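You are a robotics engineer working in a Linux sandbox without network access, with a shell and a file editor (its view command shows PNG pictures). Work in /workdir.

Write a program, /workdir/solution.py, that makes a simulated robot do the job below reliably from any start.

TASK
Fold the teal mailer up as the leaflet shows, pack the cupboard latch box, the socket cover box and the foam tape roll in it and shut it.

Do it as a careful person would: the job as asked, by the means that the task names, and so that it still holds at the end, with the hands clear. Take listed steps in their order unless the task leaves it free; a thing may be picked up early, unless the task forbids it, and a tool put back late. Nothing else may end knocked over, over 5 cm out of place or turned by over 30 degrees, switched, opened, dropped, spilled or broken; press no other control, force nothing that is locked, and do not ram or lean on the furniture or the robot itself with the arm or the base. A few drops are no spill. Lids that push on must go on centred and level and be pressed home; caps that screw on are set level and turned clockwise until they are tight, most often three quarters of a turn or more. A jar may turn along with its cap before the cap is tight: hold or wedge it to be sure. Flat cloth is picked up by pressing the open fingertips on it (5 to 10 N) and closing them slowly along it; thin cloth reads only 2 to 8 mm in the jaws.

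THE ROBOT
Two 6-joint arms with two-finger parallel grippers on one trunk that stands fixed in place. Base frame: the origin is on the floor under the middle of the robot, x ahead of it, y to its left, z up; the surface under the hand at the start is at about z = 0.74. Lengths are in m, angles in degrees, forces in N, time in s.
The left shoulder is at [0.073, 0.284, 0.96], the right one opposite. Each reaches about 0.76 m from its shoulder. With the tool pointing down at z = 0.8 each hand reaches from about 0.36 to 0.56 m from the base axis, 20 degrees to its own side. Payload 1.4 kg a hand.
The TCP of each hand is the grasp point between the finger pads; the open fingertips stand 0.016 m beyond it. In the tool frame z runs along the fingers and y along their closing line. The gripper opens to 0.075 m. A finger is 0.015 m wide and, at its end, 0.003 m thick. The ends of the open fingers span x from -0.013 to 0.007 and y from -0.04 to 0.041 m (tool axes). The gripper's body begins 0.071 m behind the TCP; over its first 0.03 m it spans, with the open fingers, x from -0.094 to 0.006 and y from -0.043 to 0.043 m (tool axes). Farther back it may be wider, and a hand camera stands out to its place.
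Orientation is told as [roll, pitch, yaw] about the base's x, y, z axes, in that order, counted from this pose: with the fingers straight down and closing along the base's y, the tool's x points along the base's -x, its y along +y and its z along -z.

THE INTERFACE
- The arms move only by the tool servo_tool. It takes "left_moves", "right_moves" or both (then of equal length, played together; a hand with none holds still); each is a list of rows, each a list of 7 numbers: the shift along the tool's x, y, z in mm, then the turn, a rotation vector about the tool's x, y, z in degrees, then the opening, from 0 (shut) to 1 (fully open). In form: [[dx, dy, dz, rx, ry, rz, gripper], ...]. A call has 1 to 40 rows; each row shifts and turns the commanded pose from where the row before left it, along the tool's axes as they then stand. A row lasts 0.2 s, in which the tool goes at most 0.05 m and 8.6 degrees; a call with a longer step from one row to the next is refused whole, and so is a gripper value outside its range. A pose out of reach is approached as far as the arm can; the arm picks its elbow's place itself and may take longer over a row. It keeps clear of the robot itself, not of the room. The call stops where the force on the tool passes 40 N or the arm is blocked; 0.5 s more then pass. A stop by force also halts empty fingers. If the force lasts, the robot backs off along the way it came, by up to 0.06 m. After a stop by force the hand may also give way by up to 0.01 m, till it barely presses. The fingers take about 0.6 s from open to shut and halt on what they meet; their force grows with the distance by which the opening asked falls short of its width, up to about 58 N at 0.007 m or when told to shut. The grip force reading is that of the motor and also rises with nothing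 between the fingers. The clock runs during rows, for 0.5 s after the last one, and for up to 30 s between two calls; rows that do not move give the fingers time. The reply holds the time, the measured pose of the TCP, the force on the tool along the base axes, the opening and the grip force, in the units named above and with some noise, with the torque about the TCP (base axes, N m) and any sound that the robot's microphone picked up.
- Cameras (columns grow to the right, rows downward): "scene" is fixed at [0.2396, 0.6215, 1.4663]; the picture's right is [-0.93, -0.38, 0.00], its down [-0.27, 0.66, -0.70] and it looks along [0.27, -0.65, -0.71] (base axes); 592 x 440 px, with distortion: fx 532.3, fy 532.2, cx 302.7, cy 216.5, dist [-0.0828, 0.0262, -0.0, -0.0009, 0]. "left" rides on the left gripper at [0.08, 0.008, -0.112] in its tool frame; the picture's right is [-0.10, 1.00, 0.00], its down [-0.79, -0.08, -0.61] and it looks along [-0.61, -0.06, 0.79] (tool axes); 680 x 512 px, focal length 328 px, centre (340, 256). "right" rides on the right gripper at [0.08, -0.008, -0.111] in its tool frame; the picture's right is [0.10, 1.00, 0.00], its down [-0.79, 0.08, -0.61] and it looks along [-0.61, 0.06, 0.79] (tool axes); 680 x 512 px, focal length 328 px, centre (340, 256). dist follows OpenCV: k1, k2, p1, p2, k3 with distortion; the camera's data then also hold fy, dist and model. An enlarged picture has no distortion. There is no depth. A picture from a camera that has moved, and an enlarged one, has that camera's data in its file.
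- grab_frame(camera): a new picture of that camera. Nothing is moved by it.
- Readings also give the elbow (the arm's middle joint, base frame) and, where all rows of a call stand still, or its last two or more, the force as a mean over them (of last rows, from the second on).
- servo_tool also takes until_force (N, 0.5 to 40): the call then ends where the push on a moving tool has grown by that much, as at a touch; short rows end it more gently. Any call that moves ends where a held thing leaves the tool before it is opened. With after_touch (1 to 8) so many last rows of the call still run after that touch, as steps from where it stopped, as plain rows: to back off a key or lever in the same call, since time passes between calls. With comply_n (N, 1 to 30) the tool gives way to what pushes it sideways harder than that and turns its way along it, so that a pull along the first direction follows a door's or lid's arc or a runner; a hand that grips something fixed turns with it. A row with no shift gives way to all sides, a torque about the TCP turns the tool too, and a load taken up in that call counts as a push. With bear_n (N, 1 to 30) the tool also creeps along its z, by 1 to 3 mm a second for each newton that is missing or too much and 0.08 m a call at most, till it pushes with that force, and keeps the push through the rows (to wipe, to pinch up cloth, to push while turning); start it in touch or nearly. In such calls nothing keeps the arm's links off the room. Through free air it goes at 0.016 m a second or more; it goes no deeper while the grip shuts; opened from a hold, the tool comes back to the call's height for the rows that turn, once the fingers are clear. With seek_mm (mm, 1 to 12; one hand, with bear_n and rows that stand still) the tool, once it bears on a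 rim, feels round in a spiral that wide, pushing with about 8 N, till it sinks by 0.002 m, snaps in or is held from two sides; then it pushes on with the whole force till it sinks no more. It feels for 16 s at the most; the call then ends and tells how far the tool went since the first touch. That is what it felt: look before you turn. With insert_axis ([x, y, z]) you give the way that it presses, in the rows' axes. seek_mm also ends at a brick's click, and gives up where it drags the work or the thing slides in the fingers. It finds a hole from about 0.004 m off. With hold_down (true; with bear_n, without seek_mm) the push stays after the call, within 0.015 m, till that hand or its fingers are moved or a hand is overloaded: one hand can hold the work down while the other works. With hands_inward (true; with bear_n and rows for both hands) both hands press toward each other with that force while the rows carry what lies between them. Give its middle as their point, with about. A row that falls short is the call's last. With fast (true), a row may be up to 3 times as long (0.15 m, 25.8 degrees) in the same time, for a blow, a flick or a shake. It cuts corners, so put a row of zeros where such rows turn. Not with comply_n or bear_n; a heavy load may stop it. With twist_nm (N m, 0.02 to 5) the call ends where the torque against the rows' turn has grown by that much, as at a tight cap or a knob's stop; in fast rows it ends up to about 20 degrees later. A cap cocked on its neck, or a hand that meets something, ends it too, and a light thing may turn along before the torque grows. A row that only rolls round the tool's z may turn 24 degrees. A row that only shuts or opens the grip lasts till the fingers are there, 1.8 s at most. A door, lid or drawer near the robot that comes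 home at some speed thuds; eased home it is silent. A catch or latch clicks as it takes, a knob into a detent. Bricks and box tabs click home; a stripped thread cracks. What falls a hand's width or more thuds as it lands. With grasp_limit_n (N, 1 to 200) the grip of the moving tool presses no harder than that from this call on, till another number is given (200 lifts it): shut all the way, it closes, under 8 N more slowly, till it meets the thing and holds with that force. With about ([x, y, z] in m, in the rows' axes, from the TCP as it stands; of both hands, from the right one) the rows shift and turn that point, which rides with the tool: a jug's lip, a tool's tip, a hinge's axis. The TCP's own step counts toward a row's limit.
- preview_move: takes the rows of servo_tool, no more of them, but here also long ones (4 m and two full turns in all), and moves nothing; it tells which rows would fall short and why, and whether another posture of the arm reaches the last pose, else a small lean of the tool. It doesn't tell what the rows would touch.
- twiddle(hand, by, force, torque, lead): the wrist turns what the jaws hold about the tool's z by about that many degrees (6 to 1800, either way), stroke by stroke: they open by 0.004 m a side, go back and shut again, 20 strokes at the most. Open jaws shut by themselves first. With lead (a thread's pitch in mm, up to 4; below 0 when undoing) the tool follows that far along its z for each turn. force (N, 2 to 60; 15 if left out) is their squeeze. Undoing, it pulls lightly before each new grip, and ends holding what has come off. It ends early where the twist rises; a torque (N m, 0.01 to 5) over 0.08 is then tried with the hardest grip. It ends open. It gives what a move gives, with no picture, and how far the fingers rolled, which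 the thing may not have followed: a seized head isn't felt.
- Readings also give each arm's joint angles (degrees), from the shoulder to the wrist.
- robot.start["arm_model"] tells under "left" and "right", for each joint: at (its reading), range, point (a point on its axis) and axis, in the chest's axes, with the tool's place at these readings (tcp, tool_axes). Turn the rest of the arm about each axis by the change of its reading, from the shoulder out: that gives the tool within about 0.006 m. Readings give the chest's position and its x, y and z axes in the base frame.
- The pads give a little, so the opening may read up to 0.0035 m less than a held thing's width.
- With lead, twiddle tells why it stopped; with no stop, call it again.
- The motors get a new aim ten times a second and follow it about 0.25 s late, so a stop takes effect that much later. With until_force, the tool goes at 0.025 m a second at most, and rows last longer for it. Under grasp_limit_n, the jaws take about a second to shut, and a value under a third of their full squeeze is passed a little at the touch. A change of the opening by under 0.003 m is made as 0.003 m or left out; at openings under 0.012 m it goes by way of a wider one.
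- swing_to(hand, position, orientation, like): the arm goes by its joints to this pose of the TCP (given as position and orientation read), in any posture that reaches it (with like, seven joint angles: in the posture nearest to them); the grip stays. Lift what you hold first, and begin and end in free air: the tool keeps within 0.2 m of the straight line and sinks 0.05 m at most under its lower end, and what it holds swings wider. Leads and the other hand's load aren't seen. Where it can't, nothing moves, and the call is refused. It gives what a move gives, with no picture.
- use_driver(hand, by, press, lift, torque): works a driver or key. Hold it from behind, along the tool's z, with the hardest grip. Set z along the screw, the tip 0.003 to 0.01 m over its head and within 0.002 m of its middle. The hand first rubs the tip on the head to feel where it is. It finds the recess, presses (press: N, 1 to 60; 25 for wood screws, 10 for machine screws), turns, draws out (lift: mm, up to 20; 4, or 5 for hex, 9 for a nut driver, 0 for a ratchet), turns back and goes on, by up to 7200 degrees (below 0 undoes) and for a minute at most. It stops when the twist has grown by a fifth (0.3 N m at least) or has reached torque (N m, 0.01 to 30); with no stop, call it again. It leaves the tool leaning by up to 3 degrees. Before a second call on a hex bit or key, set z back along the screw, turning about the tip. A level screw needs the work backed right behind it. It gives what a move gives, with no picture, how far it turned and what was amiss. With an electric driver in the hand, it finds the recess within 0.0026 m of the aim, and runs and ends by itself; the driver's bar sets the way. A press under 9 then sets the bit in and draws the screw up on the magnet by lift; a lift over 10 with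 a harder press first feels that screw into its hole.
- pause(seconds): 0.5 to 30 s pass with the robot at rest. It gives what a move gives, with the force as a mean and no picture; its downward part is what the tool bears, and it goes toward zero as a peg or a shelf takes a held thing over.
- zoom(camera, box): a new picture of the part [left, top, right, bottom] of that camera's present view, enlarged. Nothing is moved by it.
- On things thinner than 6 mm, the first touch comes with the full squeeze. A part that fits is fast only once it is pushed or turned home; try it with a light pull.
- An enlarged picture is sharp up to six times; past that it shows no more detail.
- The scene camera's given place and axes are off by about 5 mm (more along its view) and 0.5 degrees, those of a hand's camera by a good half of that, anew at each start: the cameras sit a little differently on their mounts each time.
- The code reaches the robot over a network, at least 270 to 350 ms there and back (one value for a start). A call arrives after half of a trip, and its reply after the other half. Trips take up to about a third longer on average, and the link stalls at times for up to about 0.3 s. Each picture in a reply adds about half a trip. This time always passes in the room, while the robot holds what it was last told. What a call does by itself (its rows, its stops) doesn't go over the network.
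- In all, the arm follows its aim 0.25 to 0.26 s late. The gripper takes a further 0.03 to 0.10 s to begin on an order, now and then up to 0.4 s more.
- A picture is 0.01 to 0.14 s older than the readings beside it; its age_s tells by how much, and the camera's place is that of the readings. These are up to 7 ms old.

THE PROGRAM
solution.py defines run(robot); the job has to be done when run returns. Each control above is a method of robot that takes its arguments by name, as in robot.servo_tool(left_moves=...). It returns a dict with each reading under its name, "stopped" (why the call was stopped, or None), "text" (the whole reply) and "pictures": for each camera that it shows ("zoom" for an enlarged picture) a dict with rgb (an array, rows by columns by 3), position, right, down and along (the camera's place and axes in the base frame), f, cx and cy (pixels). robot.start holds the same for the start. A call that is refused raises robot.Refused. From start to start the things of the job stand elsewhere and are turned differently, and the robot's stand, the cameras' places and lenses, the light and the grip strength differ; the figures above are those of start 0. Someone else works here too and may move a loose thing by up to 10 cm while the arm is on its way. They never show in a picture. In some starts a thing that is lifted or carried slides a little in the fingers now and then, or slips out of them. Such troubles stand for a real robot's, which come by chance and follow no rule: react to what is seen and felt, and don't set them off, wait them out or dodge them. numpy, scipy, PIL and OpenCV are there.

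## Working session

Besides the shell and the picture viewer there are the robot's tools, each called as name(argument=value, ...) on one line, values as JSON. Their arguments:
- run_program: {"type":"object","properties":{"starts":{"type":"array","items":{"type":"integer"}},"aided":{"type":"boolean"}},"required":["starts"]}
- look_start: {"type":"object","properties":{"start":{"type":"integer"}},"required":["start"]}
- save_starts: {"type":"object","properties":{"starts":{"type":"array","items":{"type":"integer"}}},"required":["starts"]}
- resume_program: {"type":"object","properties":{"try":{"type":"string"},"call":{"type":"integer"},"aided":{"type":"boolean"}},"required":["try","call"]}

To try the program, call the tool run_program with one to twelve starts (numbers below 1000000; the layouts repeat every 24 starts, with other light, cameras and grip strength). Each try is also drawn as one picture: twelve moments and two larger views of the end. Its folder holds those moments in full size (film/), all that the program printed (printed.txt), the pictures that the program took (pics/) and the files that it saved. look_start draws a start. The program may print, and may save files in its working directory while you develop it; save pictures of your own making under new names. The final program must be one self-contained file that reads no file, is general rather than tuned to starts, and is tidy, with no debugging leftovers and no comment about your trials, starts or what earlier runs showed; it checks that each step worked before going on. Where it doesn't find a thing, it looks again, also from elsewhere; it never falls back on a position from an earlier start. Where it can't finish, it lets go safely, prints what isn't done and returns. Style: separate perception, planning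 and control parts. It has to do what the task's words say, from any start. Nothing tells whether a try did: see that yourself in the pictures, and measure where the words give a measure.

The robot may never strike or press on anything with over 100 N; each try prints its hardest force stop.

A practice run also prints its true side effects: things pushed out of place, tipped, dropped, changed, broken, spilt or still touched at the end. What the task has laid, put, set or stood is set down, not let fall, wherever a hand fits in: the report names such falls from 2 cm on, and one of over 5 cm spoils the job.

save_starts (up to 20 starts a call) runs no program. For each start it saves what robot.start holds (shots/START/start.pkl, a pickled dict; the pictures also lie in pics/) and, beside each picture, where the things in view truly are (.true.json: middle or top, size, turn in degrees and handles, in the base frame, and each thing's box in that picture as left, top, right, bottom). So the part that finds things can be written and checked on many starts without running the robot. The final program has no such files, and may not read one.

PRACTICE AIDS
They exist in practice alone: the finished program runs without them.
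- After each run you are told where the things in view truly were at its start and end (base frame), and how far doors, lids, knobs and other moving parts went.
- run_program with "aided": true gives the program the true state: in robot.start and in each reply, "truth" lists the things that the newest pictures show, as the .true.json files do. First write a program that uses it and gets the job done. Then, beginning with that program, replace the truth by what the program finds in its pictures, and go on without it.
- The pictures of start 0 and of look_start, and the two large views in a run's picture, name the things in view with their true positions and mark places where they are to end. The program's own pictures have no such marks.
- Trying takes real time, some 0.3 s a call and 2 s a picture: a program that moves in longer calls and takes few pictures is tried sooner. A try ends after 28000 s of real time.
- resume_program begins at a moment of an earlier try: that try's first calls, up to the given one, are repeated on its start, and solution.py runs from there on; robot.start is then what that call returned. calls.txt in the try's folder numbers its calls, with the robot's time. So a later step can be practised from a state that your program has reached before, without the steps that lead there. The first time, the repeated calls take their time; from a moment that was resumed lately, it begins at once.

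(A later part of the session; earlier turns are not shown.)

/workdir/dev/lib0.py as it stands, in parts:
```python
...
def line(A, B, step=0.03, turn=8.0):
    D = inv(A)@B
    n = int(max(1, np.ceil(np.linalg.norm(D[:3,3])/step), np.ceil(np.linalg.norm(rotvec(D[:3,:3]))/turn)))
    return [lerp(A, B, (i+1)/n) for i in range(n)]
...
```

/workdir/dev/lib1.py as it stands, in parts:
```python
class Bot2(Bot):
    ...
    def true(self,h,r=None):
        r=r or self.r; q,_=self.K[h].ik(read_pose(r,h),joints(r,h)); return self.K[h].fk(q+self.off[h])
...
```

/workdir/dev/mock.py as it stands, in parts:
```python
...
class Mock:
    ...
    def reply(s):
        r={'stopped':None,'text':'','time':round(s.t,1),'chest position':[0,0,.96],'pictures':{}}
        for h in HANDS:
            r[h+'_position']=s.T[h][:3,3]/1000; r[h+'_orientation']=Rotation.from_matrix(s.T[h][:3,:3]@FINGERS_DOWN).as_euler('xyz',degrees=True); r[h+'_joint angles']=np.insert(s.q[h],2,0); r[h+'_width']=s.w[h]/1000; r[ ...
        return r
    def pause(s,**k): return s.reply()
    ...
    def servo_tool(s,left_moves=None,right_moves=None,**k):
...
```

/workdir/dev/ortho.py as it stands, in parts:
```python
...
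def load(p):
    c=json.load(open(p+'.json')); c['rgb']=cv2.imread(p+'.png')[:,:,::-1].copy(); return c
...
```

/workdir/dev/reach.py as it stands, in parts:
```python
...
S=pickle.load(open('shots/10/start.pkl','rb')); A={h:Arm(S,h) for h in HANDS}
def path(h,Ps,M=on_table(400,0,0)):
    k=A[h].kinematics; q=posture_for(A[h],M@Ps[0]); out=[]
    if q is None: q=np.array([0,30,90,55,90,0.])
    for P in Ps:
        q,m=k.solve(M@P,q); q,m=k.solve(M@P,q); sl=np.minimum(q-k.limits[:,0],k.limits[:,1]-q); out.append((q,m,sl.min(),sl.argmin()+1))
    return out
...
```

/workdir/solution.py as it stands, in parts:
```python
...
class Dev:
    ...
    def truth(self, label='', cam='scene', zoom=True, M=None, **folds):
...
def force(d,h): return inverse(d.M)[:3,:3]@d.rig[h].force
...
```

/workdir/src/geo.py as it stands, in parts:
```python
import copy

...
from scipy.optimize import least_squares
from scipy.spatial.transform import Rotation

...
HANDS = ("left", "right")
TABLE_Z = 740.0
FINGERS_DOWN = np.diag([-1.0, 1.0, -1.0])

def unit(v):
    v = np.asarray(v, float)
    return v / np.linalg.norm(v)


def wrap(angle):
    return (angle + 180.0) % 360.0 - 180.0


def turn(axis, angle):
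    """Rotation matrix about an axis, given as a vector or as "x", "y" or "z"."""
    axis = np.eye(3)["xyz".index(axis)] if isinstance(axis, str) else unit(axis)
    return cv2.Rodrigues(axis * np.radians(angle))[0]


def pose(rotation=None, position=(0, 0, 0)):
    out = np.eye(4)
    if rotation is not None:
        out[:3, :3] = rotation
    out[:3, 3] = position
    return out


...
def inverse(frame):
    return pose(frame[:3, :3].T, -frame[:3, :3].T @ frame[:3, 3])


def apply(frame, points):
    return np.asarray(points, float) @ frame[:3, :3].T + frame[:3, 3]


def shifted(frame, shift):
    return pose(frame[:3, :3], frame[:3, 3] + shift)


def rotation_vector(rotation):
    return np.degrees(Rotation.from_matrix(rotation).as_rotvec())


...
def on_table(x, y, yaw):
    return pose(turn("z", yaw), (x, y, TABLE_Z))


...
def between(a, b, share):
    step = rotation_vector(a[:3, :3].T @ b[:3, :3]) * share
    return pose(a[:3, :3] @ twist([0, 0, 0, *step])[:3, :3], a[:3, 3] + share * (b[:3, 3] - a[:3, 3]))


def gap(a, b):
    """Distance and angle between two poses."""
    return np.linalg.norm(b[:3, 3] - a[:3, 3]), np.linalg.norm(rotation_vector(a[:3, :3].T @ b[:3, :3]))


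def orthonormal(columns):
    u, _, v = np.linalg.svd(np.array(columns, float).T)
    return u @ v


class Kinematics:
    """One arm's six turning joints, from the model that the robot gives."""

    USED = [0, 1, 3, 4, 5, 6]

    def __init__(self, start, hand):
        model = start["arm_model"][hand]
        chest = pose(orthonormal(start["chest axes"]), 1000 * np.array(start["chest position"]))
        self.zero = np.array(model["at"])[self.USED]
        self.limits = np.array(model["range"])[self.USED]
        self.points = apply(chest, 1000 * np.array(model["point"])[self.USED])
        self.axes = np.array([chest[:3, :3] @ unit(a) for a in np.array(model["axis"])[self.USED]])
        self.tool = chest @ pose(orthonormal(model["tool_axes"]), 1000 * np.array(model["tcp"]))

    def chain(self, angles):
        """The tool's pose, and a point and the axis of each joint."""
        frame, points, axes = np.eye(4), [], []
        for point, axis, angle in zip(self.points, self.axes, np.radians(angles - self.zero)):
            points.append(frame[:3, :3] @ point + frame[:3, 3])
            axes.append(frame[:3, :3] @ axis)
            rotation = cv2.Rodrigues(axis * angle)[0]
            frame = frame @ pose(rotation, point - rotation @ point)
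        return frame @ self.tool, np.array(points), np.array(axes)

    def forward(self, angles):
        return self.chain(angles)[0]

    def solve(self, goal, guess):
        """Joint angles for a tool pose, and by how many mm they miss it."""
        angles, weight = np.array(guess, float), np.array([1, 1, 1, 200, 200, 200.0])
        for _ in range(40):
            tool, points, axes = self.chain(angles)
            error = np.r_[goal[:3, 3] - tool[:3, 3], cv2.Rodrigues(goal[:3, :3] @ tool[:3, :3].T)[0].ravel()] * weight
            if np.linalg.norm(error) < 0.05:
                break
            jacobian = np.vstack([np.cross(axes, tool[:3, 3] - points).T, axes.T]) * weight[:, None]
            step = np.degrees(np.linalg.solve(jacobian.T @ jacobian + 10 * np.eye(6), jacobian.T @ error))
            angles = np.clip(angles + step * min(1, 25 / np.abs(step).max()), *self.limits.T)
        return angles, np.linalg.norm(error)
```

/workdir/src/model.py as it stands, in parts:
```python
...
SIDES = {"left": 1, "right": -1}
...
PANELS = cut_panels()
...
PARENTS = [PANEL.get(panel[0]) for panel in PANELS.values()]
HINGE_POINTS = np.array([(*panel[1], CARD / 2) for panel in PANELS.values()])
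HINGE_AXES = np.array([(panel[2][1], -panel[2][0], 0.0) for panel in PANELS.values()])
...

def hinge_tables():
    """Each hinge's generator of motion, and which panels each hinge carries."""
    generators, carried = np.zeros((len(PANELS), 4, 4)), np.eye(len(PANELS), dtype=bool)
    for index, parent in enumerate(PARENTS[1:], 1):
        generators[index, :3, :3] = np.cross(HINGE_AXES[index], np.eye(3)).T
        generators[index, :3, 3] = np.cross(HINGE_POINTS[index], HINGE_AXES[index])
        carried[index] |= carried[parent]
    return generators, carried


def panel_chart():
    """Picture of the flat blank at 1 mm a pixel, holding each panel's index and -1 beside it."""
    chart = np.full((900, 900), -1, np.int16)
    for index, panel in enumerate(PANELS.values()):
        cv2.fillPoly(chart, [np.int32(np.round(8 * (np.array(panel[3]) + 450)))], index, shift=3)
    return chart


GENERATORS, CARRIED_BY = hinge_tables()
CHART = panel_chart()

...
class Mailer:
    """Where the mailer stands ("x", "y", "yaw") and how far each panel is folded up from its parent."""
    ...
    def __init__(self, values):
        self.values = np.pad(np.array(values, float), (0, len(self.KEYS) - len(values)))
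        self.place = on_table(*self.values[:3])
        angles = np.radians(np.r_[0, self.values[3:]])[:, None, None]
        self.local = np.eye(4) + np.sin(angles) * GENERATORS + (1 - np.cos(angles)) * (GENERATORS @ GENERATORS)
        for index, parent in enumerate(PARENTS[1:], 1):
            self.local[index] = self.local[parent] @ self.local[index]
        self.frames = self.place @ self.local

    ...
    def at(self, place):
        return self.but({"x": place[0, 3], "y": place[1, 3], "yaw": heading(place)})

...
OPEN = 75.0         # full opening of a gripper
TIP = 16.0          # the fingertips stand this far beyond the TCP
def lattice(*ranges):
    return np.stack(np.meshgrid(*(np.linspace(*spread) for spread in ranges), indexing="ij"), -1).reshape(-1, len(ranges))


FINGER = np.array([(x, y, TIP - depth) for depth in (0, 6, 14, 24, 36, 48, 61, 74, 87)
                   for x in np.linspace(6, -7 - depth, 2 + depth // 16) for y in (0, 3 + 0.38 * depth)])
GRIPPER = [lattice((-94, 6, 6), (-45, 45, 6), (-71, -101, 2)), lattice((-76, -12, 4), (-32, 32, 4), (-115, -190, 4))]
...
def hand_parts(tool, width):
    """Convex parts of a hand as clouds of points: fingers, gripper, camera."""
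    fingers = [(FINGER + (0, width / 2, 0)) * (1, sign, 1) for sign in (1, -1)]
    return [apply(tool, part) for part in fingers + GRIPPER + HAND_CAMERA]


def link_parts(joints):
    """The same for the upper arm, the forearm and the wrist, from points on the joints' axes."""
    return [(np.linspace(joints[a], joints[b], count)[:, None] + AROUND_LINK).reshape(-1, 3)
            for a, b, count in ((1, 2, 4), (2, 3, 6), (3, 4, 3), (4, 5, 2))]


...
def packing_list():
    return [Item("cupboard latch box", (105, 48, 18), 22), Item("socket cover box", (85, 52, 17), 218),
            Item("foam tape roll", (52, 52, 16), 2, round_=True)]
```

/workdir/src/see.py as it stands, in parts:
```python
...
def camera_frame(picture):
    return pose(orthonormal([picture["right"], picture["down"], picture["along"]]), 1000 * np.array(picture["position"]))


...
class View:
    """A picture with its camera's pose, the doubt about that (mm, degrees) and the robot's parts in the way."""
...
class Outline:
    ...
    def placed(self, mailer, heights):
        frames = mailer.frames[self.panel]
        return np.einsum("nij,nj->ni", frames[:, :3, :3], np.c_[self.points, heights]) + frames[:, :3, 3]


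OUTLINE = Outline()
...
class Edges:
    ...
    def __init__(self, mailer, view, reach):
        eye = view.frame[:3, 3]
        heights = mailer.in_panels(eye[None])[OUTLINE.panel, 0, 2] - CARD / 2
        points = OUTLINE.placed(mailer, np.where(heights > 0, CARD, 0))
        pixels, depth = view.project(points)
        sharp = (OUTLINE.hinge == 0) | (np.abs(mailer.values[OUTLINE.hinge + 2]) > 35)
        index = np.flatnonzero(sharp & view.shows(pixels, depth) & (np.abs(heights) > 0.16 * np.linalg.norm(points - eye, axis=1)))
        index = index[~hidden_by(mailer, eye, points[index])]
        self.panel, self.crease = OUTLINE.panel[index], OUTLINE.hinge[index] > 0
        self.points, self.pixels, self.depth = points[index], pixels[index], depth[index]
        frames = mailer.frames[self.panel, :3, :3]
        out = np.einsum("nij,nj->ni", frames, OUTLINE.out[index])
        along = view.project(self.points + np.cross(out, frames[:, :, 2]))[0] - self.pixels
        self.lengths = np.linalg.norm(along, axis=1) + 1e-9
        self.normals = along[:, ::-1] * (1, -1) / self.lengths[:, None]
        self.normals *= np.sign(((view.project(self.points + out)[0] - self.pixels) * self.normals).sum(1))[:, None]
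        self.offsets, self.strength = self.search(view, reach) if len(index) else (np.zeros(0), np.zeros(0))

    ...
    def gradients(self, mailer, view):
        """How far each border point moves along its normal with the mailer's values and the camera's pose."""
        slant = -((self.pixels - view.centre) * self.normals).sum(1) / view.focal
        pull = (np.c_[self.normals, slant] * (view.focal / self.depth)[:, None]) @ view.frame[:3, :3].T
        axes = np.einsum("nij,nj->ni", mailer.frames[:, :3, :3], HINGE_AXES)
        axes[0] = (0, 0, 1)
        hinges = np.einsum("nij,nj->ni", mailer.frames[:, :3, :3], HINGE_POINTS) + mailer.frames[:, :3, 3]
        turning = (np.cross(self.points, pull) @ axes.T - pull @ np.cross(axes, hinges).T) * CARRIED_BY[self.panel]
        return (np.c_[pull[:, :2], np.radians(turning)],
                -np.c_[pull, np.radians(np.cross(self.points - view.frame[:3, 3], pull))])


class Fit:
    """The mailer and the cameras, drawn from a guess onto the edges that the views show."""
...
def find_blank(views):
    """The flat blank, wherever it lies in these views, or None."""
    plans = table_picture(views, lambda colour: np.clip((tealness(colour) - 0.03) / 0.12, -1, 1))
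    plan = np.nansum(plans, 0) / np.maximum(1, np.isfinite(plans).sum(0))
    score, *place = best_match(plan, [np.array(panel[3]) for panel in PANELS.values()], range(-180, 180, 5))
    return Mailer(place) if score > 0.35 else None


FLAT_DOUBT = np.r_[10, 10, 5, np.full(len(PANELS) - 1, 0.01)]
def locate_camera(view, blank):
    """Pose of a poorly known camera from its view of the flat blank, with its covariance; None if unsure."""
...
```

View /workdir/dev/a.png

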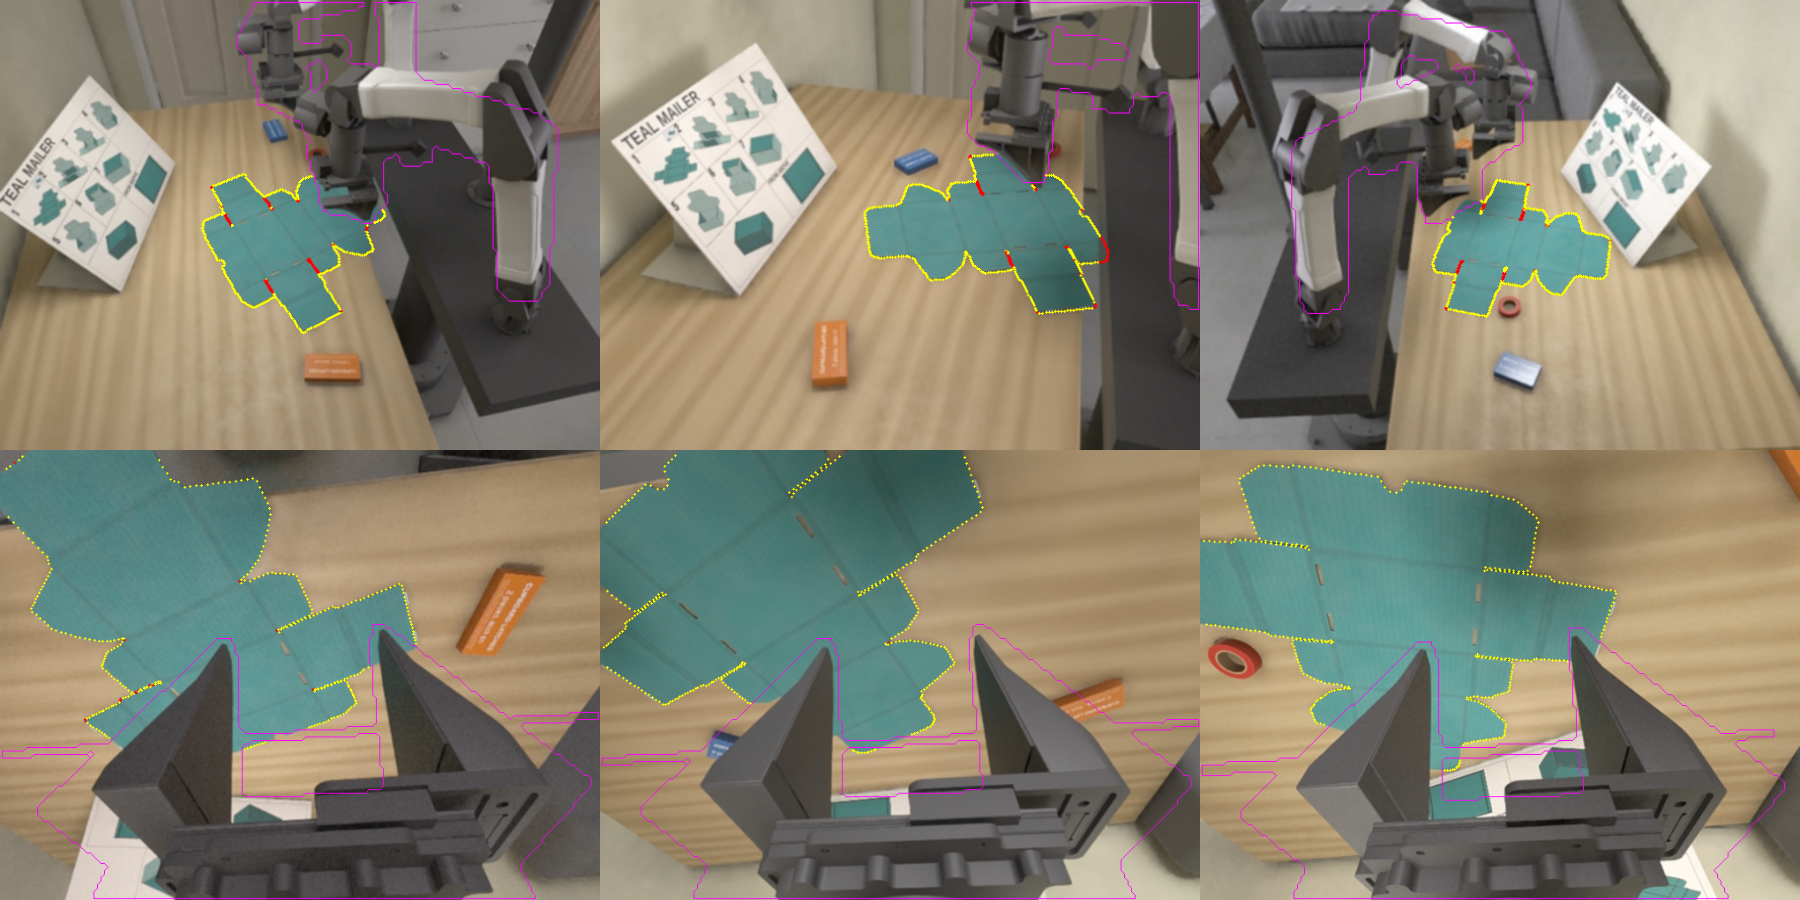

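```bash
cd /workdir; python3 - <<'E'
s=open('src/geo.py').read()
s=s.replace("from scipy.spatial.transform import Rotation","from scipy.spatial import cKDTree\nfrom scipy.spatial.transform import Rotation")
s=s.replace('''def unit(v):''','''class Trouble(Exception):
    """A step cannot go on as it was planned."""


def other(hand):
    return "left" if hand == "right" else "right"


def unit(v):''')
s=s.replace('''        self.tool = chest @ pose(orthonormal(model["tool_axes"]), 1000 * np.array(model["tcp"]))
''','''        self.tool = chest @ pose(orthonormal(model["tool_axes"]), 1000 * np.array(model["tcp"]))
        self.generators = generators(self.points, self.axes)
''')
a=s.index('        frame, points, axes = np.eye(4), [], []'); b=s.index('    def forward(')
s=s[:a]+'''        frames = turned(self.generators, angles - self.zero)
        for index in range(1, 6):
            frames[index] = frames[index - 1] @ frames[index]
        return frames[5] @ self.tool, rotated(frames, self.points) + frames[:, :3, 3], rotated(frames, self.axes)

'''+s[b:]
s=s.replace('''class Kinematics:''','''def generators(points, axes):
    """Generators of the turns about lines, each given by a point and a unit axis."""
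    out = np.zeros((len(points), 4, 4))
    out[:, :3, :3] = np.cross(np.eye(3), axes[:, None])
    out[:, :3, 3] = np.cross(points, axes)
    return out


def turned(lines, angles):
    """The motions that turn about those lines by these angles."""
    angles = np.radians(angles)[:, None, None]
    return np.eye(4) + np.sin(angles) * lines + (1 - np.cos(angles)) * (lines @ lines)


def rotated(frames, vectors):
    """Each vector turned by its own frame."""
    return np.einsum("nij,nj->ni", frames[:, :3, :3], vectors)


class Kinematics:''')
s=s.replace('''            jacobian = np.vstack([np.cross(axes, tool[:3, 3] - points).T, axes.T]) * weight[:, None]
            step = np.degrees(np.linalg.solve(jacobian.T @ jacobian + 10 * np.eye(6), jacobian.T @ error))
            angles = np.clip(angles + step * min(1, 25 / np.abs(step).max()), *self.limits.T)
''','''            jacobian = np.vstack([(self.lever(axes) @ (tool[:3, 3] - points)[..., None])[..., 0].T, axes.T]) * weight[:, None]
            step = np.degrees(np.linalg.solve(jacobian.T @ jacobian + 10 * np.eye(6), jacobian.T @ error))
            angles = np.clip(angles + step * min(1, 25 / np.abs(step).max()), *self.limits.T)
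''') if 0 else s
open('src/geo.py','w').write(s)

s=open('src/model.py').read()
a=s.index('def hinge_tables'); b=s.index('def panel_chart')
s=s[:a]+'''def carrying_hinges():
    """For each panel, the panels whose hinges carry it."""
    carried = np.eye(len(PANELS), dtype=bool)
    for index, parent in enumerate(PARENTS[1:], 1):
        carried[index] |= carried[parent]
    return carried


'''+s[b:]
s=s.replace("GENERATORS, CARRIED_BY = hinge_tables()\n","HINGES = generators(HINGE_POINTS, HINGE_AXES)\nCARRIED_BY = carrying_hinges()\n")
s=s.replace('''        angles = np.radians(np.r_[0, self.values[3:]])[:, None, None]
        self.local = np.eye(4) + np.sin(angles) * GENERATORS + (1 - np.cos(angles)) * (GENERATORS @ GENERATORS)
''','''        self.local = turned(HINGES, np.r_[0, self.values[3:]])
''')
s=s.replace("for y in (0, 3 + 0.38 * depth)])","for y in (0, min(28, 3 + 0.38 * depth))])")
s=s.replace('''"""Convex parts of a hand as clouds of points: fingers, gripper, camera."""''','''"""Convex parts of a hand as clouds of points: two each for the fingers, the gripper and the camera."""''')
open('src/model.py','w').write(s)
s=open('src/see.py').read()
s=s.replace('np.einsum("nij,nj->ni", frames[:, :3, :3], np.c_[self.points, heights])','rotated(frames, np.c_[self.points, heights])')
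s=s.replace('np.einsum("nij,nj->ni", frames, OUTLINE.out[index])','rotated(frames, OUTLINE.out[index])')
s=s.replace('np.einsum("nij,nj->ni", mailer.frames[:, :3, :3], HINGE_AXES)','rotated(mailer.frames, HINGE_AXES)')
s=s.replace('np.einsum("nij,nj->ni", mailer.frames[:, :3, :3], HINGE_POINTS)','rotated(mailer.frames, HINGE_POINTS)')
open('src/see.py','w').write(s)
E
cat > src/plan.py <<'E'


# ======================================================================= planning: postures and routes

STAND_FRONT = 165.0  # the robot's own stand reaches nearly this far forward
MIRROR = np.diag([1.0, -1.0, 1.0, 1.0])
SIGHT_ORIGIN = np.array([80.0, 0.0, -112.0])  # a hand's camera, in its tool frame
SIGHT_LINE = unit([-0.33, 0.0, 0.94])         # the middle of what the fingers leave of its view


def lean(yaw=0.0, roll=0.0, pitch=0.0):
    """Fingers down and turned by yaw; then roll > 0 points them toward +Y, pitch > 0 toward +X."""
    return turn("y", -pitch) @ turn("x", roll) @ turn("z", yaw) @ FINGERS_DOWN


def fingertip(point, rotation, across=0.0, along=0.0):
    """Tool pose that puts the fingertips (or a spot that far off them along the tool's y and x) at a point."""
    return pose(rotation, np.asarray(point, float) - rotation @ [along, across, TIP])


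def backed(tool, distance):
    return tool @ pose(None, (0, 0, -distance))


def for_hand(hand, tool):
    """A pose written for the left hand, mirrored for the right one."""
    return tool if hand == "left" else MIRROR @ tool @ MIRROR


def standby(hand):
    return for_hand(hand, pose(lean(), (345, 310, 930)))


def posture_for(arm, goal, slack=3.0):
    """Joint angles that reach a pose with some slack to the limits and clear of the stand, or None."""
    kinematics = arm.kinematics
    wrist = apply(goal, (-44, 0, -150)) - kinematics.points[0]
    corners = apply(goal, [(95, 0, -111), (6, 45, -90), (6, -45, -90), (-94, 45, -90), (-94, -45, -90), (-44, 0, -190)])
    if np.linalg.norm(wrist) > 590 or np.any((corners[:, 0] < STAND_FRONT) & (corners[:, 2] < 900)):
        return None
    guess = np.array([np.degrees(np.arctan2(wrist[1], wrist[0])) * kinematics.axes[0, 2], 30, 90, 55, 90, 0])
    seen = kinematics.forward(guess)[:3, :3].T @ goal[:3, 0]
    sense = kinematics.axes[5] @ kinematics.tool[:3, 2]
    guess[5] = np.clip(sense * np.degrees(np.arctan2(seen[1], seen[0])), -110, 110)
    angles, miss = kinematics.solve(goal, guess)
    room = np.minimum(angles - arm.offsets - kinematics.limits[:, 0], kinematics.limits[:, 1] - angles + arm.offsets)
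    return angles if miss < 0.5 and room.min() > slack and 25 < angles[2] < 155 else None


class Room:
    """What the arms have to keep clear of."""

    def __init__(self):
        self.mailer = None
        self.table = None

    def spare(self, arm, angles, other_arm):
        """By how much an arm in this posture is farther than it has to be from everything."""
        tool, joints, _ = arm.kinematics.chain(angles)
        points = np.vstack(hand_parts(tool, arm.opening) + link_parts(joints)[1:])
        spares = [points[:, 2].min() - TABLE_Z - 30, np.maximum(points[:, 0] - STAND_FRONT, points[:, 2] - 900).min(),
                  other_arm.query(points, distance_upper_bound=100)[0].min() - 35]
        if self.mailer:
            spares.append(self.mailer.distance(points) - 14)
        if self.table:
            spares.append(self.table.leaflet_distance(points) - 15)
        return min(spares)


def plan_route(arm, end, room, other_arm):
    """Postures that lead to another one by way of the lifts that keep the arm clearest."""
    start, forward = arm.posture + arm.offsets, arm.kinematics.forward

    def lifts(angles):
        tool = forward(angles)
        raised = [backed(tool, 50), shifted(tool, (0, 0, 80)), shifted(backed(tool, 50), (0, 60 * SIDES[arm.hand], 70))]
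        return [[]] + [[arm.kinematics.solve(goal, angles)[0]] for goal in raised]

    def spread(stops):
        return np.vstack([np.linspace(a, b, int(np.abs(b - a).max() / 5.5) + 2)[1:] for a, b in zip(stops, stops[1:])])

    def intrusion(postures):
        spares = np.array([room.spare(arm, angles, other_arm) for angles in postures])
        steps = np.arange(len(spares))
        allowed = np.minimum(0, np.minimum(at_start + 3 * steps, at_end + 3 * steps[::-1]) - 1)
        return (np.minimum(0, spares - allowed) ** 2).sum()

    at_start, at_end = room.spare(arm, start, other_arm), room.spare(arm, end, other_arm)
    routes = [spread([start, end])]
    costs = [intrusion(routes[0])]
    if costs[0] > 4:
        middles, leaving, arriving = ([], [posture_for(arm, standby(arm.hand))]), lifts(start), lifts(end)
        for route in sorted((spread([start, *a, *b, *c, end]) for a in leaving for b in middles for c in arriving), key=len):
            routes.append(route)
            costs.append(intrusion(route))
            if costs[-1] <= 4:
                break
    return routes[int(np.argmin(costs))]


def viewpoints(arm, target, room, other_arm, distances, spare=15.0):
    """Postures from which the hand's camera has a point in view."""
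    found = []
    for yaw, roll, pitch in lattice((-120, 40, 5), (-54, 18, 5), (-15, 30, 4)):
        for distance in distances:
            rotation = for_hand(arm.hand, pose(lean(yaw, roll, pitch)))[:3, :3]
            angles = posture_for(arm, pose(rotation, target - rotation @ (SIGHT_ORIGIN + distance * SIGHT_LINE)), 8)
            if angles is not None and room.spare(arm, angles, other_arm) > spare:
                found.append(angles)
    return found


def varied_tour(postures, start, count):
    """So many postures that differ most from each other, in a short order."""
    postures, chosen = np.array(postures), [0]
    while len(chosen) < min(count, len(postures)):
        apart = np.linalg.norm((postures[:, None] - postures[chosen]) * (2, 2, 1, 1, 1, 0.5), axis=2)
        chosen.append(int(apart.min(1).argmax()))
    tour = [start]
    while chosen:
        nearest = min(chosen, key=lambda index: np.abs(postures[index] - tour[-1]).max())
        chosen.remove(nearest)
        tour.append(postures[nearest])
    return tour[1:]


# ======================================================================= planning: grasps


def grasps(item, loose):
    """Tool poses on a thing, in its own frame, the squarest first; loose ones lean and leave it askew in the hand."""
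    found = []
    for yaw in range(0, 360, 30) if item.round else (0, 180):
        for pitch, skew, roll, shift in lattice((0, 36, 5), (-20, 20, 5), (-6, 6, 3), (0, 18, 2)) if loose else [(0, 0, 0, 0)]:
            if not (item.round and (skew or shift)):
                tool = fingertip((-shift, 0, 5 + abs(roll) / 2 + pitch / 12), turn("z", skew) @ lean(0, roll, pitch))
                found.append((pitch + 1.5 * abs(skew) + 3 * abs(roll) + shift, pose(turn("z", yaw)) @ tool))
    return [tool for _, tool in sorted(found, key=lambda pair: pair[0])]


def can_grasp(arm, tool):
    return all(posture_for(arm, goal) is not None for goal in (tool, backed(tool, 70)))
E
cat > src/ctl.py <<'E'


# ======================================================================= control

STIFFNESS = np.array([80, 80, 80, 10, 10, 10.0])  # of the joints, N m per radian


class Waypoint(NamedTuple):
    """A tool pose, the force with which the fingertips are to push there, and the opening (None: as it is)."""

    tool: np.ndarray
    push: tuple = (0, 0, 0)
    opening: float = None


class Arm:
    """What is known of one arm. 'Read' poses are the motors', the others are corrected."""

    def __init__(self, start, hand):
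        self.hand = hand
        self.kinematics = Kinematics(start, hand)
        self.offsets = np.zeros(6)
        self.opening = OPEN
        self.update(start)
        self.resync()

    def update(self, reply):
        rotation = Rotation.from_euler("xyz", reply[f"{self.hand}_orientation"], degrees=True).as_matrix()
        self.read = pose(rotation @ FINGERS_DOWN, 1000 * np.array(reply[f"{self.hand}_position"]))
        guess = np.array(reply[f"{self.hand}_joint angles"])[Kinematics.USED]
        self.angles = self.kinematics.solve(self.read, guess)[0]
        self.width = 1000 * reply[f"{self.hand}_width"]

    def resync(self):
        """Take the place where the arm has got to as its command."""
        self.command, self.aim, self.posture, self.push = self.read, self.tool, self.angles, np.zeros(3)

    @property
    def tool(self):
        return self.kinematics.forward(self.angles + self.offsets)

    @property
    def lag(self):
        """How far the fingertips are short of their aim."""
        return apply(self.aim, (0, 0, TIP)) - apply(self.tool, (0, 0, TIP))

    def parts(self):
        tool, joints, _ = self.kinematics.chain(self.angles + self.offsets)
        return hand_parts(tool, self.width) + link_parts(joints)

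    def levers(self, angles):
        """Motion of the fingertips in m for a radian of each joint."""
        tool, points, axes = self.kinematics.chain(angles)
        return np.cross(axes, apply(tool, (0, 0, TIP)) - points) / 1000

    def give(self, direction):
        """How many mm the fingertips yield to a newton along a direction."""
        return 1000 * ((self.levers(self.angles + self.offsets) @ direction) ** 2 / STIFFNESS).sum()

    def row_to(self, goal, push, opening):
        """The servo row that takes the tool to a corrected pose, with its tips pushing with a force."""
        angles, miss = self.kinematics.solve(goal, self.posture + self.offsets)
        if miss > 12:
            raise Trouble(f"a pose is out of the {self.hand} arm's reach")
        self.posture, self.aim, self.push, self.opening = angles - self.offsets, goal, push, opening
        command = self.kinematics.forward(self.posture + np.degrees(self.levers(angles) @ push / STIFFNESS))
        step, self.command = inverse(self.command) @ command, command
        return [*map(float, step[:3, 3]), *map(float, rotation_vector(step[:3, :3])), float(np.clip(opening / OPEN, 0, 1))]

    def rows_to(self, point, count):
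        tool, push, opening = self.aim, self.push, self.opening
        wider = 0 if point.opening is None else point.opening - opening
        return [self.row_to(between(tool, point.tool, share), push + share * (point.push - push), opening + share * wider)
                for share in np.linspace(0, 1, count + 1)[1:]]

    def rows_needed(self, point, step):
        distance, angle = gap(self.aim, point.tool)
        return int(np.ceil(max(1, distance / step, angle / 7 + np.linalg.norm(point.push - self.push) / 3)))


class Rig:
    """Both arms, moved along paths of corrected poses, and the cameras."""

    def __init__(self, robot, room):
        self.robot, self.room = robot, room
        self.arms = {hand: Arm(robot.start, hand) for hand in HANDS}
        self.mounts = {camera: np.eye(4) for camera in (*HANDS, "scene")}
        self.scene = {key: value for key, value in robot.start["pictures"]["scene"].items() if key != "rgb"}
        self.clicks = 0

    def __getitem__(self, hand):
        return self.arms[hand]

    def take(self, reply):
        for arm in self.arms.values():
            arm.update(reply)
        self.clicks += sum(line.count("click") for line in reply["text"].splitlines() if "heard" in line)
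        return reply

    def send(self, rows, **options):
        for first in range(0, len(next(iter(rows.values()))), 40):
            moves = {f"{hand}_moves": part[first:first + 40] for hand, part in rows.items()}
            stopped = self.take(self.robot.servo_tool(**moves, **options))["stopped"]
            if stopped:
                for hand in rows:
                    self[hand].resync()
                raise Trouble(f"a move was stopped: {stopped}")

    def move(self, paths, step=35.0, rest=0, **options):
        """Play paths together (hand: poses or waypoints), at most step mm a row, and then so many still rows."""
        paths = {hand: [point if isinstance(point, Waypoint) else Waypoint(point) for point in path] for hand, path in paths.items()}
        drafts, rows = {hand: copy.copy(self[hand]) for hand in paths}, {hand: [] for hand in paths}
        for index in range(max(map(len, paths.values()))):
            points = {hand: path[min(index, len(path) - 1)] for hand, path in paths.items()}
            count = max(drafts[hand].rows_needed(point, step) for hand, point in points.items())
            for hand, point in points.items():
                rows[hand] += drafts[hand].rows_to(point, count)
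        for hand, draft in drafts.items():
            vars(self[hand]).update(vars(draft))
        self.send({hand: part + [[0.0] * 6 + part[-1][6:]] * rest for hand, part in rows.items()}, **options)

    def grip(self, hand, opening, limit=200):
        self[hand].opening = opening
        self.send({hand: [[0.0] * 6 + [float(opening / OPEN)]]}, grasp_limit_n=limit)
        return self[hand].width

    def wait(self, seconds):
        self.take(self.robot.pause(seconds=seconds))

    def obstacle(self, hand):
        """The other arm, as something to measure distances from."""
        return cKDTree(np.vstack(self[other(hand)].parts()))

    def swing(self, hand, angles, opening=None):
        """Go to a posture through free air."""
        arm = self[hand]
        arm.opening = arm.opening if opening is None else opening
        self.move({hand: list(map(arm.kinematics.forward, plan_route(arm, angles, self.room, self.obstacle(hand))))}, step=45)

    def travel(self, hand, tool, opening=None):
        angles = posture_for(self[hand], tool, slack=0.5)
        if angles is None:
            raise Trouble(f"a pose is out of the {hand} arm's reach")
        self.swing(hand, angles, opening)

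    def rest(self, *hands):
        for hand in hands or HANDS:
            if gap(self[hand].aim, standby(hand))[0] > 5:
                self.travel(hand, standby(hand))

    def view(self, camera, around=None):
        """A new view; the scene camera's is enlarged if a point and a radius around it are given."""
        if around:
            local = apply(inverse(camera_frame(self.scene)), around[0])
            middle = local[:2] / local[2] * self.scene["f"] + (self.scene["cx"], self.scene["cy"])
            half = np.array([1, 0.75]) * around[1] / local[2] * self.scene["f"]
            limit = 2 * np.array([self.scene["cx"], self.scene["cy"]]) - 24
            box = [*np.clip(middle - half, 0, limit - half), *np.clip(middle + half, half, limit)]
            picture = self.take(self.robot.zoom(camera=camera, box=[int(edge) for edge in box]))["pictures"]["zoom"]
        else:
            picture = self.take(self.robot.grab_frame(camera=camera))["pictures"][camera]
        frame, parts = camera_frame(picture) @ self.mounts[camera], []
        for hand, arm in self.arms.items():
            parts += arm.parts()[:3] if hand == camera else arm.parts()
        if camera == "scene":
            return View(picture, frame, (1.5, 0.1), parts)
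        arm = self[camera]
        doubt = np.array([1.0, 0.25]) * (1 + np.linalg.norm(arm.push) / 6)
        return View(picture, arm.tool @ inverse(arm.read) @ frame, doubt, parts)
E
sed -i 's/^import copy$/import copy\nfrom typing import NamedTuple/' src/geo.py
cat > src/job.py <<'E'


# ======================================================================= the job


class Survey:
    """Getting to know the robot's errors and the table."""

    def __init__(self, rig):
        self.rig, self.room = rig, rig.room

    def first_sight(self):
        for attempt in range(3):
            views = [self.rig.view("scene")] + [self.rig.view(hand) for hand in HANDS if attempt]
            blank = find_blank(views)
            if blank:
                return Fit(views[:1], blank, FLAT_DOUBT).mailer, views[0]
            for hand in HANDS:
                self.rig.travel(hand, for_hand(hand, pose(lean(-20, -20 - 10 * attempt, 15), (370, 250, 940))))
        raise Trouble("the flat mailer is not to be seen")

    def calibrate(self):
        """Find the joints' offsets and the cameras' true mounts from views of the flat blank."""
        rig = self.rig
        rig.rest()
        blank, scene = self.first_sight()
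        self.room.mailer = blank
        located = locate_camera(scene, blank)
        shots = [("scene", lambda _: scene.frame, *located)] if located else []
        for hand in HANDS:
            arm = rig[hand]
            postures = viewpoints(arm, apply(blank.place, (15, 0, 0)), self.room, rig.obstacle(hand), (215, 290), 25)
            for angles in varied_tour(postures, arm.posture, 10):
                rig.swing(hand, angles, 0)
                view = rig.view(hand)
                located = locate_camera(view, blank)
                if located:
                    shots.append((hand, camera_on(arm.kinematics, arm.angles, inverse(arm.tool) @ view.frame), *located))
            if sum(shot[0] == hand for shot in shots) < 5:
                raise Trouble(f"the {hand} camera has too few good views of the mailer")
            rig.rest(hand)
        place, errors, misfits = calibrate(shots, blank)
        if np.median(misfits) > 2.5:
            raise Trouble("the views of the mailer do not agree")
        self.room.mailer = blank.at(place)
        for camera, (offsets, mount) in errors.items():
            rig.mounts[camera] = rig.mounts[camera] @ mount
            if camera in HANDS:
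                rig[camera].offsets = offsets
                rig[camera].aim = rig[camera].kinematics.forward(rig[camera].posture + offsets)
        self.misfits = misfits


def camera_on(kinematics, angles, mount):
    return lambda offsets: kinematics.forward(angles + offsets) @ mount
E
cat > dev/wrap.py <<'E'


# ---- dev wrapper
import pickle, base64, time, traceback
np.set_printoptions(linewidth=200, suppress=True, precision=1)
class Proxy:
    def __init__(self, robot, n=0): self._r = robot; self.n = n; self.start = robot.start; self.Refused = robot.Refused; self.pics = 0; self.last = robot.start; self.truth = {t['name']: t for t in robot.start.get('truth', [])}; self.fresh = {}
    def __getattr__(self, k):
        f = getattr(self._r, k)
        def g(**a):
            r = f(**a); self.n += 1; self.last = r
            if k in ('grab_frame', 'zoom'):
                self.pics += 1; T = {t['name']: t for t in r.get('truth', [])}; self.truth.update(T); self.fresh.update(T)
            return r
        return g
VIEWS = []
_vinit = View.__init__
def vinit(self, picture, frame, doubt, parts):
    _vinit(self, picture, frame, doubt, parts); self.id = len(VIEWS)
    VIEWS.append(dict(picture={k: v for k, v in picture.items() if k != 'rgb'}, frame=frame, doubt=doubt, robot_depth=np.float16(self.robot_depth), time=ROBOT.last['time'], n=ROBOT.n))
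View.__init__ = vinit
E
cat > dev/e1.py <<'E'
def run(robot):
    global ROBOT
    ROBOT = robot = Proxy(robot); room = Room(); rig = Rig(robot, room); S = Survey(rig); log = {}
    try:
        t0=time.process_time(); S.calibrate(); print('cpu', time.process_time()-t0, 'time', robot.last['time'])
        m = robot.truth['teal mailer']; d = room.mailer.values[:3] - [m['centre'][0]*1000, m['centre'][1]*1000, m['yaw']+90]; d[2] = wrap(d[2])
        print('blank err', d, 'misfit', len(S.misfits), np.median(S.misfits).round(2), S.misfits.max().round(2), [rig[h].offsets for h in HANDS])
        log['first'] = len(VIEWS); rig.view('scene')
        for h in HANDS:
            for tool in (pose(lean(0,0,20),(440,330,950)), pose(lean(-70,0,10),(420,250,930)), pose(lean(0,15,5),(330,400,930))):
                rig.travel(h, for_hand(h, tool), OPEN); rig.view(h)
            rig.rest(h)
        log['close'] = {}
        for item, h in zip(packing_list(), ('left', 'right', 'right')):
            t = robot.truth.get(item.name)
            if not t: print('unseen', item.name); continue
            P = on_table(t['centre'][0]*1000, t['centre'][1]*1000, t['yaw'])
            G = next((g for g in grasps(item, True) if can_grasp(rig[h], P @ g)), None)
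            if G is None: print('no grasp', item.name); continue
            rig.travel(h, backed(P @ G, 70), OPEN); log['close'][item.name] = rig.view(h).id
    except Exception: traceback.print_exc()
    log.update(views=VIEWS, truth=robot.truth, mailer=room.mailer.values, offsets={h: rig[h].offsets for h in HANDS}, mounts=rig.mounts)
    pickle.dump(log, open('log.pkl', 'wb'))
E
cat > dev/build.py <<'E'
"""python3 dev/build.py exp.py [RUNPREFIX ckname]"""
import sys,glob,pickle,base64,py_compile,os,zlib
ck=''
if len(sys.argv)>3:
    cks=[]
    for f in sorted(glob.glob(f'runs/{sys.argv[2]}*/ck_{sys.argv[3]}.pkl')):
        c=pickle.load(open(f,'rb')); cks.append(c); print(f.split('/')[1],'call',c['n'])
    ck=base64.b64encode(zlib.compress(pickle.dumps(cks))).decode()
src=''.join(open(f'src/{n}.py').read() for n in ('geo','model','see','plan','push','ctl','job') if os.path.exists(f'src/{n}.py'))
if sys.argv[1]!='final': src+=f'CKPT={ck!r}\n'+open('dev/wrap.py').read()+open('dev/'+sys.argv[1]).read()
open('solution.py','w').write(src); py_compile.compile('solution.py',doraise=True)
E
python3 dev/build.py e1.py; cat > dev/t2.py <<'E'
import pickle,json,time,sys
exec(open('solution.py').read().split('CKPT=')[0])
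np.set_printoptions(linewidth=200,suppress=True,precision=1)
class R: pass
for s in range(24):
    r=R(); r.start=pickle.load(open(f'shots/{s}/start.pkl','rb')); T={}
    for c in ('scene','left','right'): T.update({t['name']:t for t in json.load(open(f'shots/{s}/pics/000_{c}.true.json'))['things']})
    room=Room(); rig=Rig(r,room); m=T['teal mailer']; room.mailer=Mailer([m['centre'][0]*1000,m['centre'][1]*1000,m['yaw']+90])
    for h in HANDS: rig[h].angles=rig[h].posture=posture_for(rig[h],standby(h))
    t0=time.time(); out=[]
    for h in HANDS:
        P=viewpoints(rig[h],apply(room.mailer.place,(15,0,0)),room,rig.obstacle(h),(215,290),25); out.append(len(P))
        if s==0: print([posture_for(rig[h],for_hand(h,t)) for t in (pose(lean(0,0,20),(440,330,950)), pose(lean(-70,0,10),(420,250,930)), pose(lean(0,15,5),(330,400,930)))])
    t1=time.time()
    for item,h in zip(packing_list(),('left','right','right')):
        t=T[item.name]; P=on_table(t['centre'][0]*1000,t['centre'][1]*1000,t['yaw'])
        out.append(next((k for k,g in enumerate(grasps(item,True)) if can_grasp(rig[h],P@g)),None))
    print(s,out,f'{t1-t0:.1f} {time.time()-t1:.1f}',end=' | ')
E
python3 dev/t2.py
```

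```text
[array([-4.7, 15.3, 93.9, 50.9, 88.4, -4.4]), array([ 14.8,  17. ,  96.7,  56.7,  92.5, -55.4]), array([-10.7,   6.3, 110.1,  55.8, 103.8, -11. ])]
[array([-4.7, 15.3, 93.9, 50.9, 88.4, -4.4]), array([ 14.8,  16.9,  96.7,  56.7,  92.5, -55.4]), array([-10.8,   6.4, 110.1,  55.8, 103.8, -11. ])]
0 [34, 82, 0, 0, 0] 0.8 0.1 | 1 [84, 60, 1, 1, 31] 0.9 0.3 | 2 [64, 56, 0, 0, 0] 0.9 0.1 | 3 [64, 86, 0, 0, 4] 0.9 0.1 | 4 [70, 41, 0, 0, 0] 0.9 0.1 | 5 [69, 63, 3, 0, 3] 0.9 0.1 | 6 [63, 81, 1, 0, 4] 0.9 0.1 | 7 [35, 87, 1, 0, 0] 0.9 0.1 | 8 [52, 80, 0, 23, 3] 1.0 0.2 | 9 [59, 82, 0, 12, 2] 1.1 0.2 | 10 [61, 80, 1, 0, 4] 0.9 0.1 | 11 [48, 78, 0, 1, 34] 0.8 0.3 | 12 [41, 84, 1, 1, 24] 0.9 0.2 | 13 [47, 71, 0, 0, 4] 0.7 0.1 | 14 [27, 59, 1, 0, 7] 0.6 0.1 | 15 [82, 56, 0, 0, 0] 0.6 0.1 | 16 [82, 60, 1, 0, 0] 0.6 0.1 | 17 [68, 76, 0, 8, 4] 0.7 0.1 | 18 [48, 80, 1, 11, 4] 0.6 0.1 | 19 [59, 82, 0, 53, 0] 0.9 0.2 | 20 [23, 85, 0, 1, 0] 0.5 0.1 | 21 [67, 76, 1, 0, 2] 0.6 0.1 | 22 [64, 84, 0, 0, 0] 0.7 0.1 | 23 [66, 76, 1, 0, 3] 0.8 0.1 | 
```

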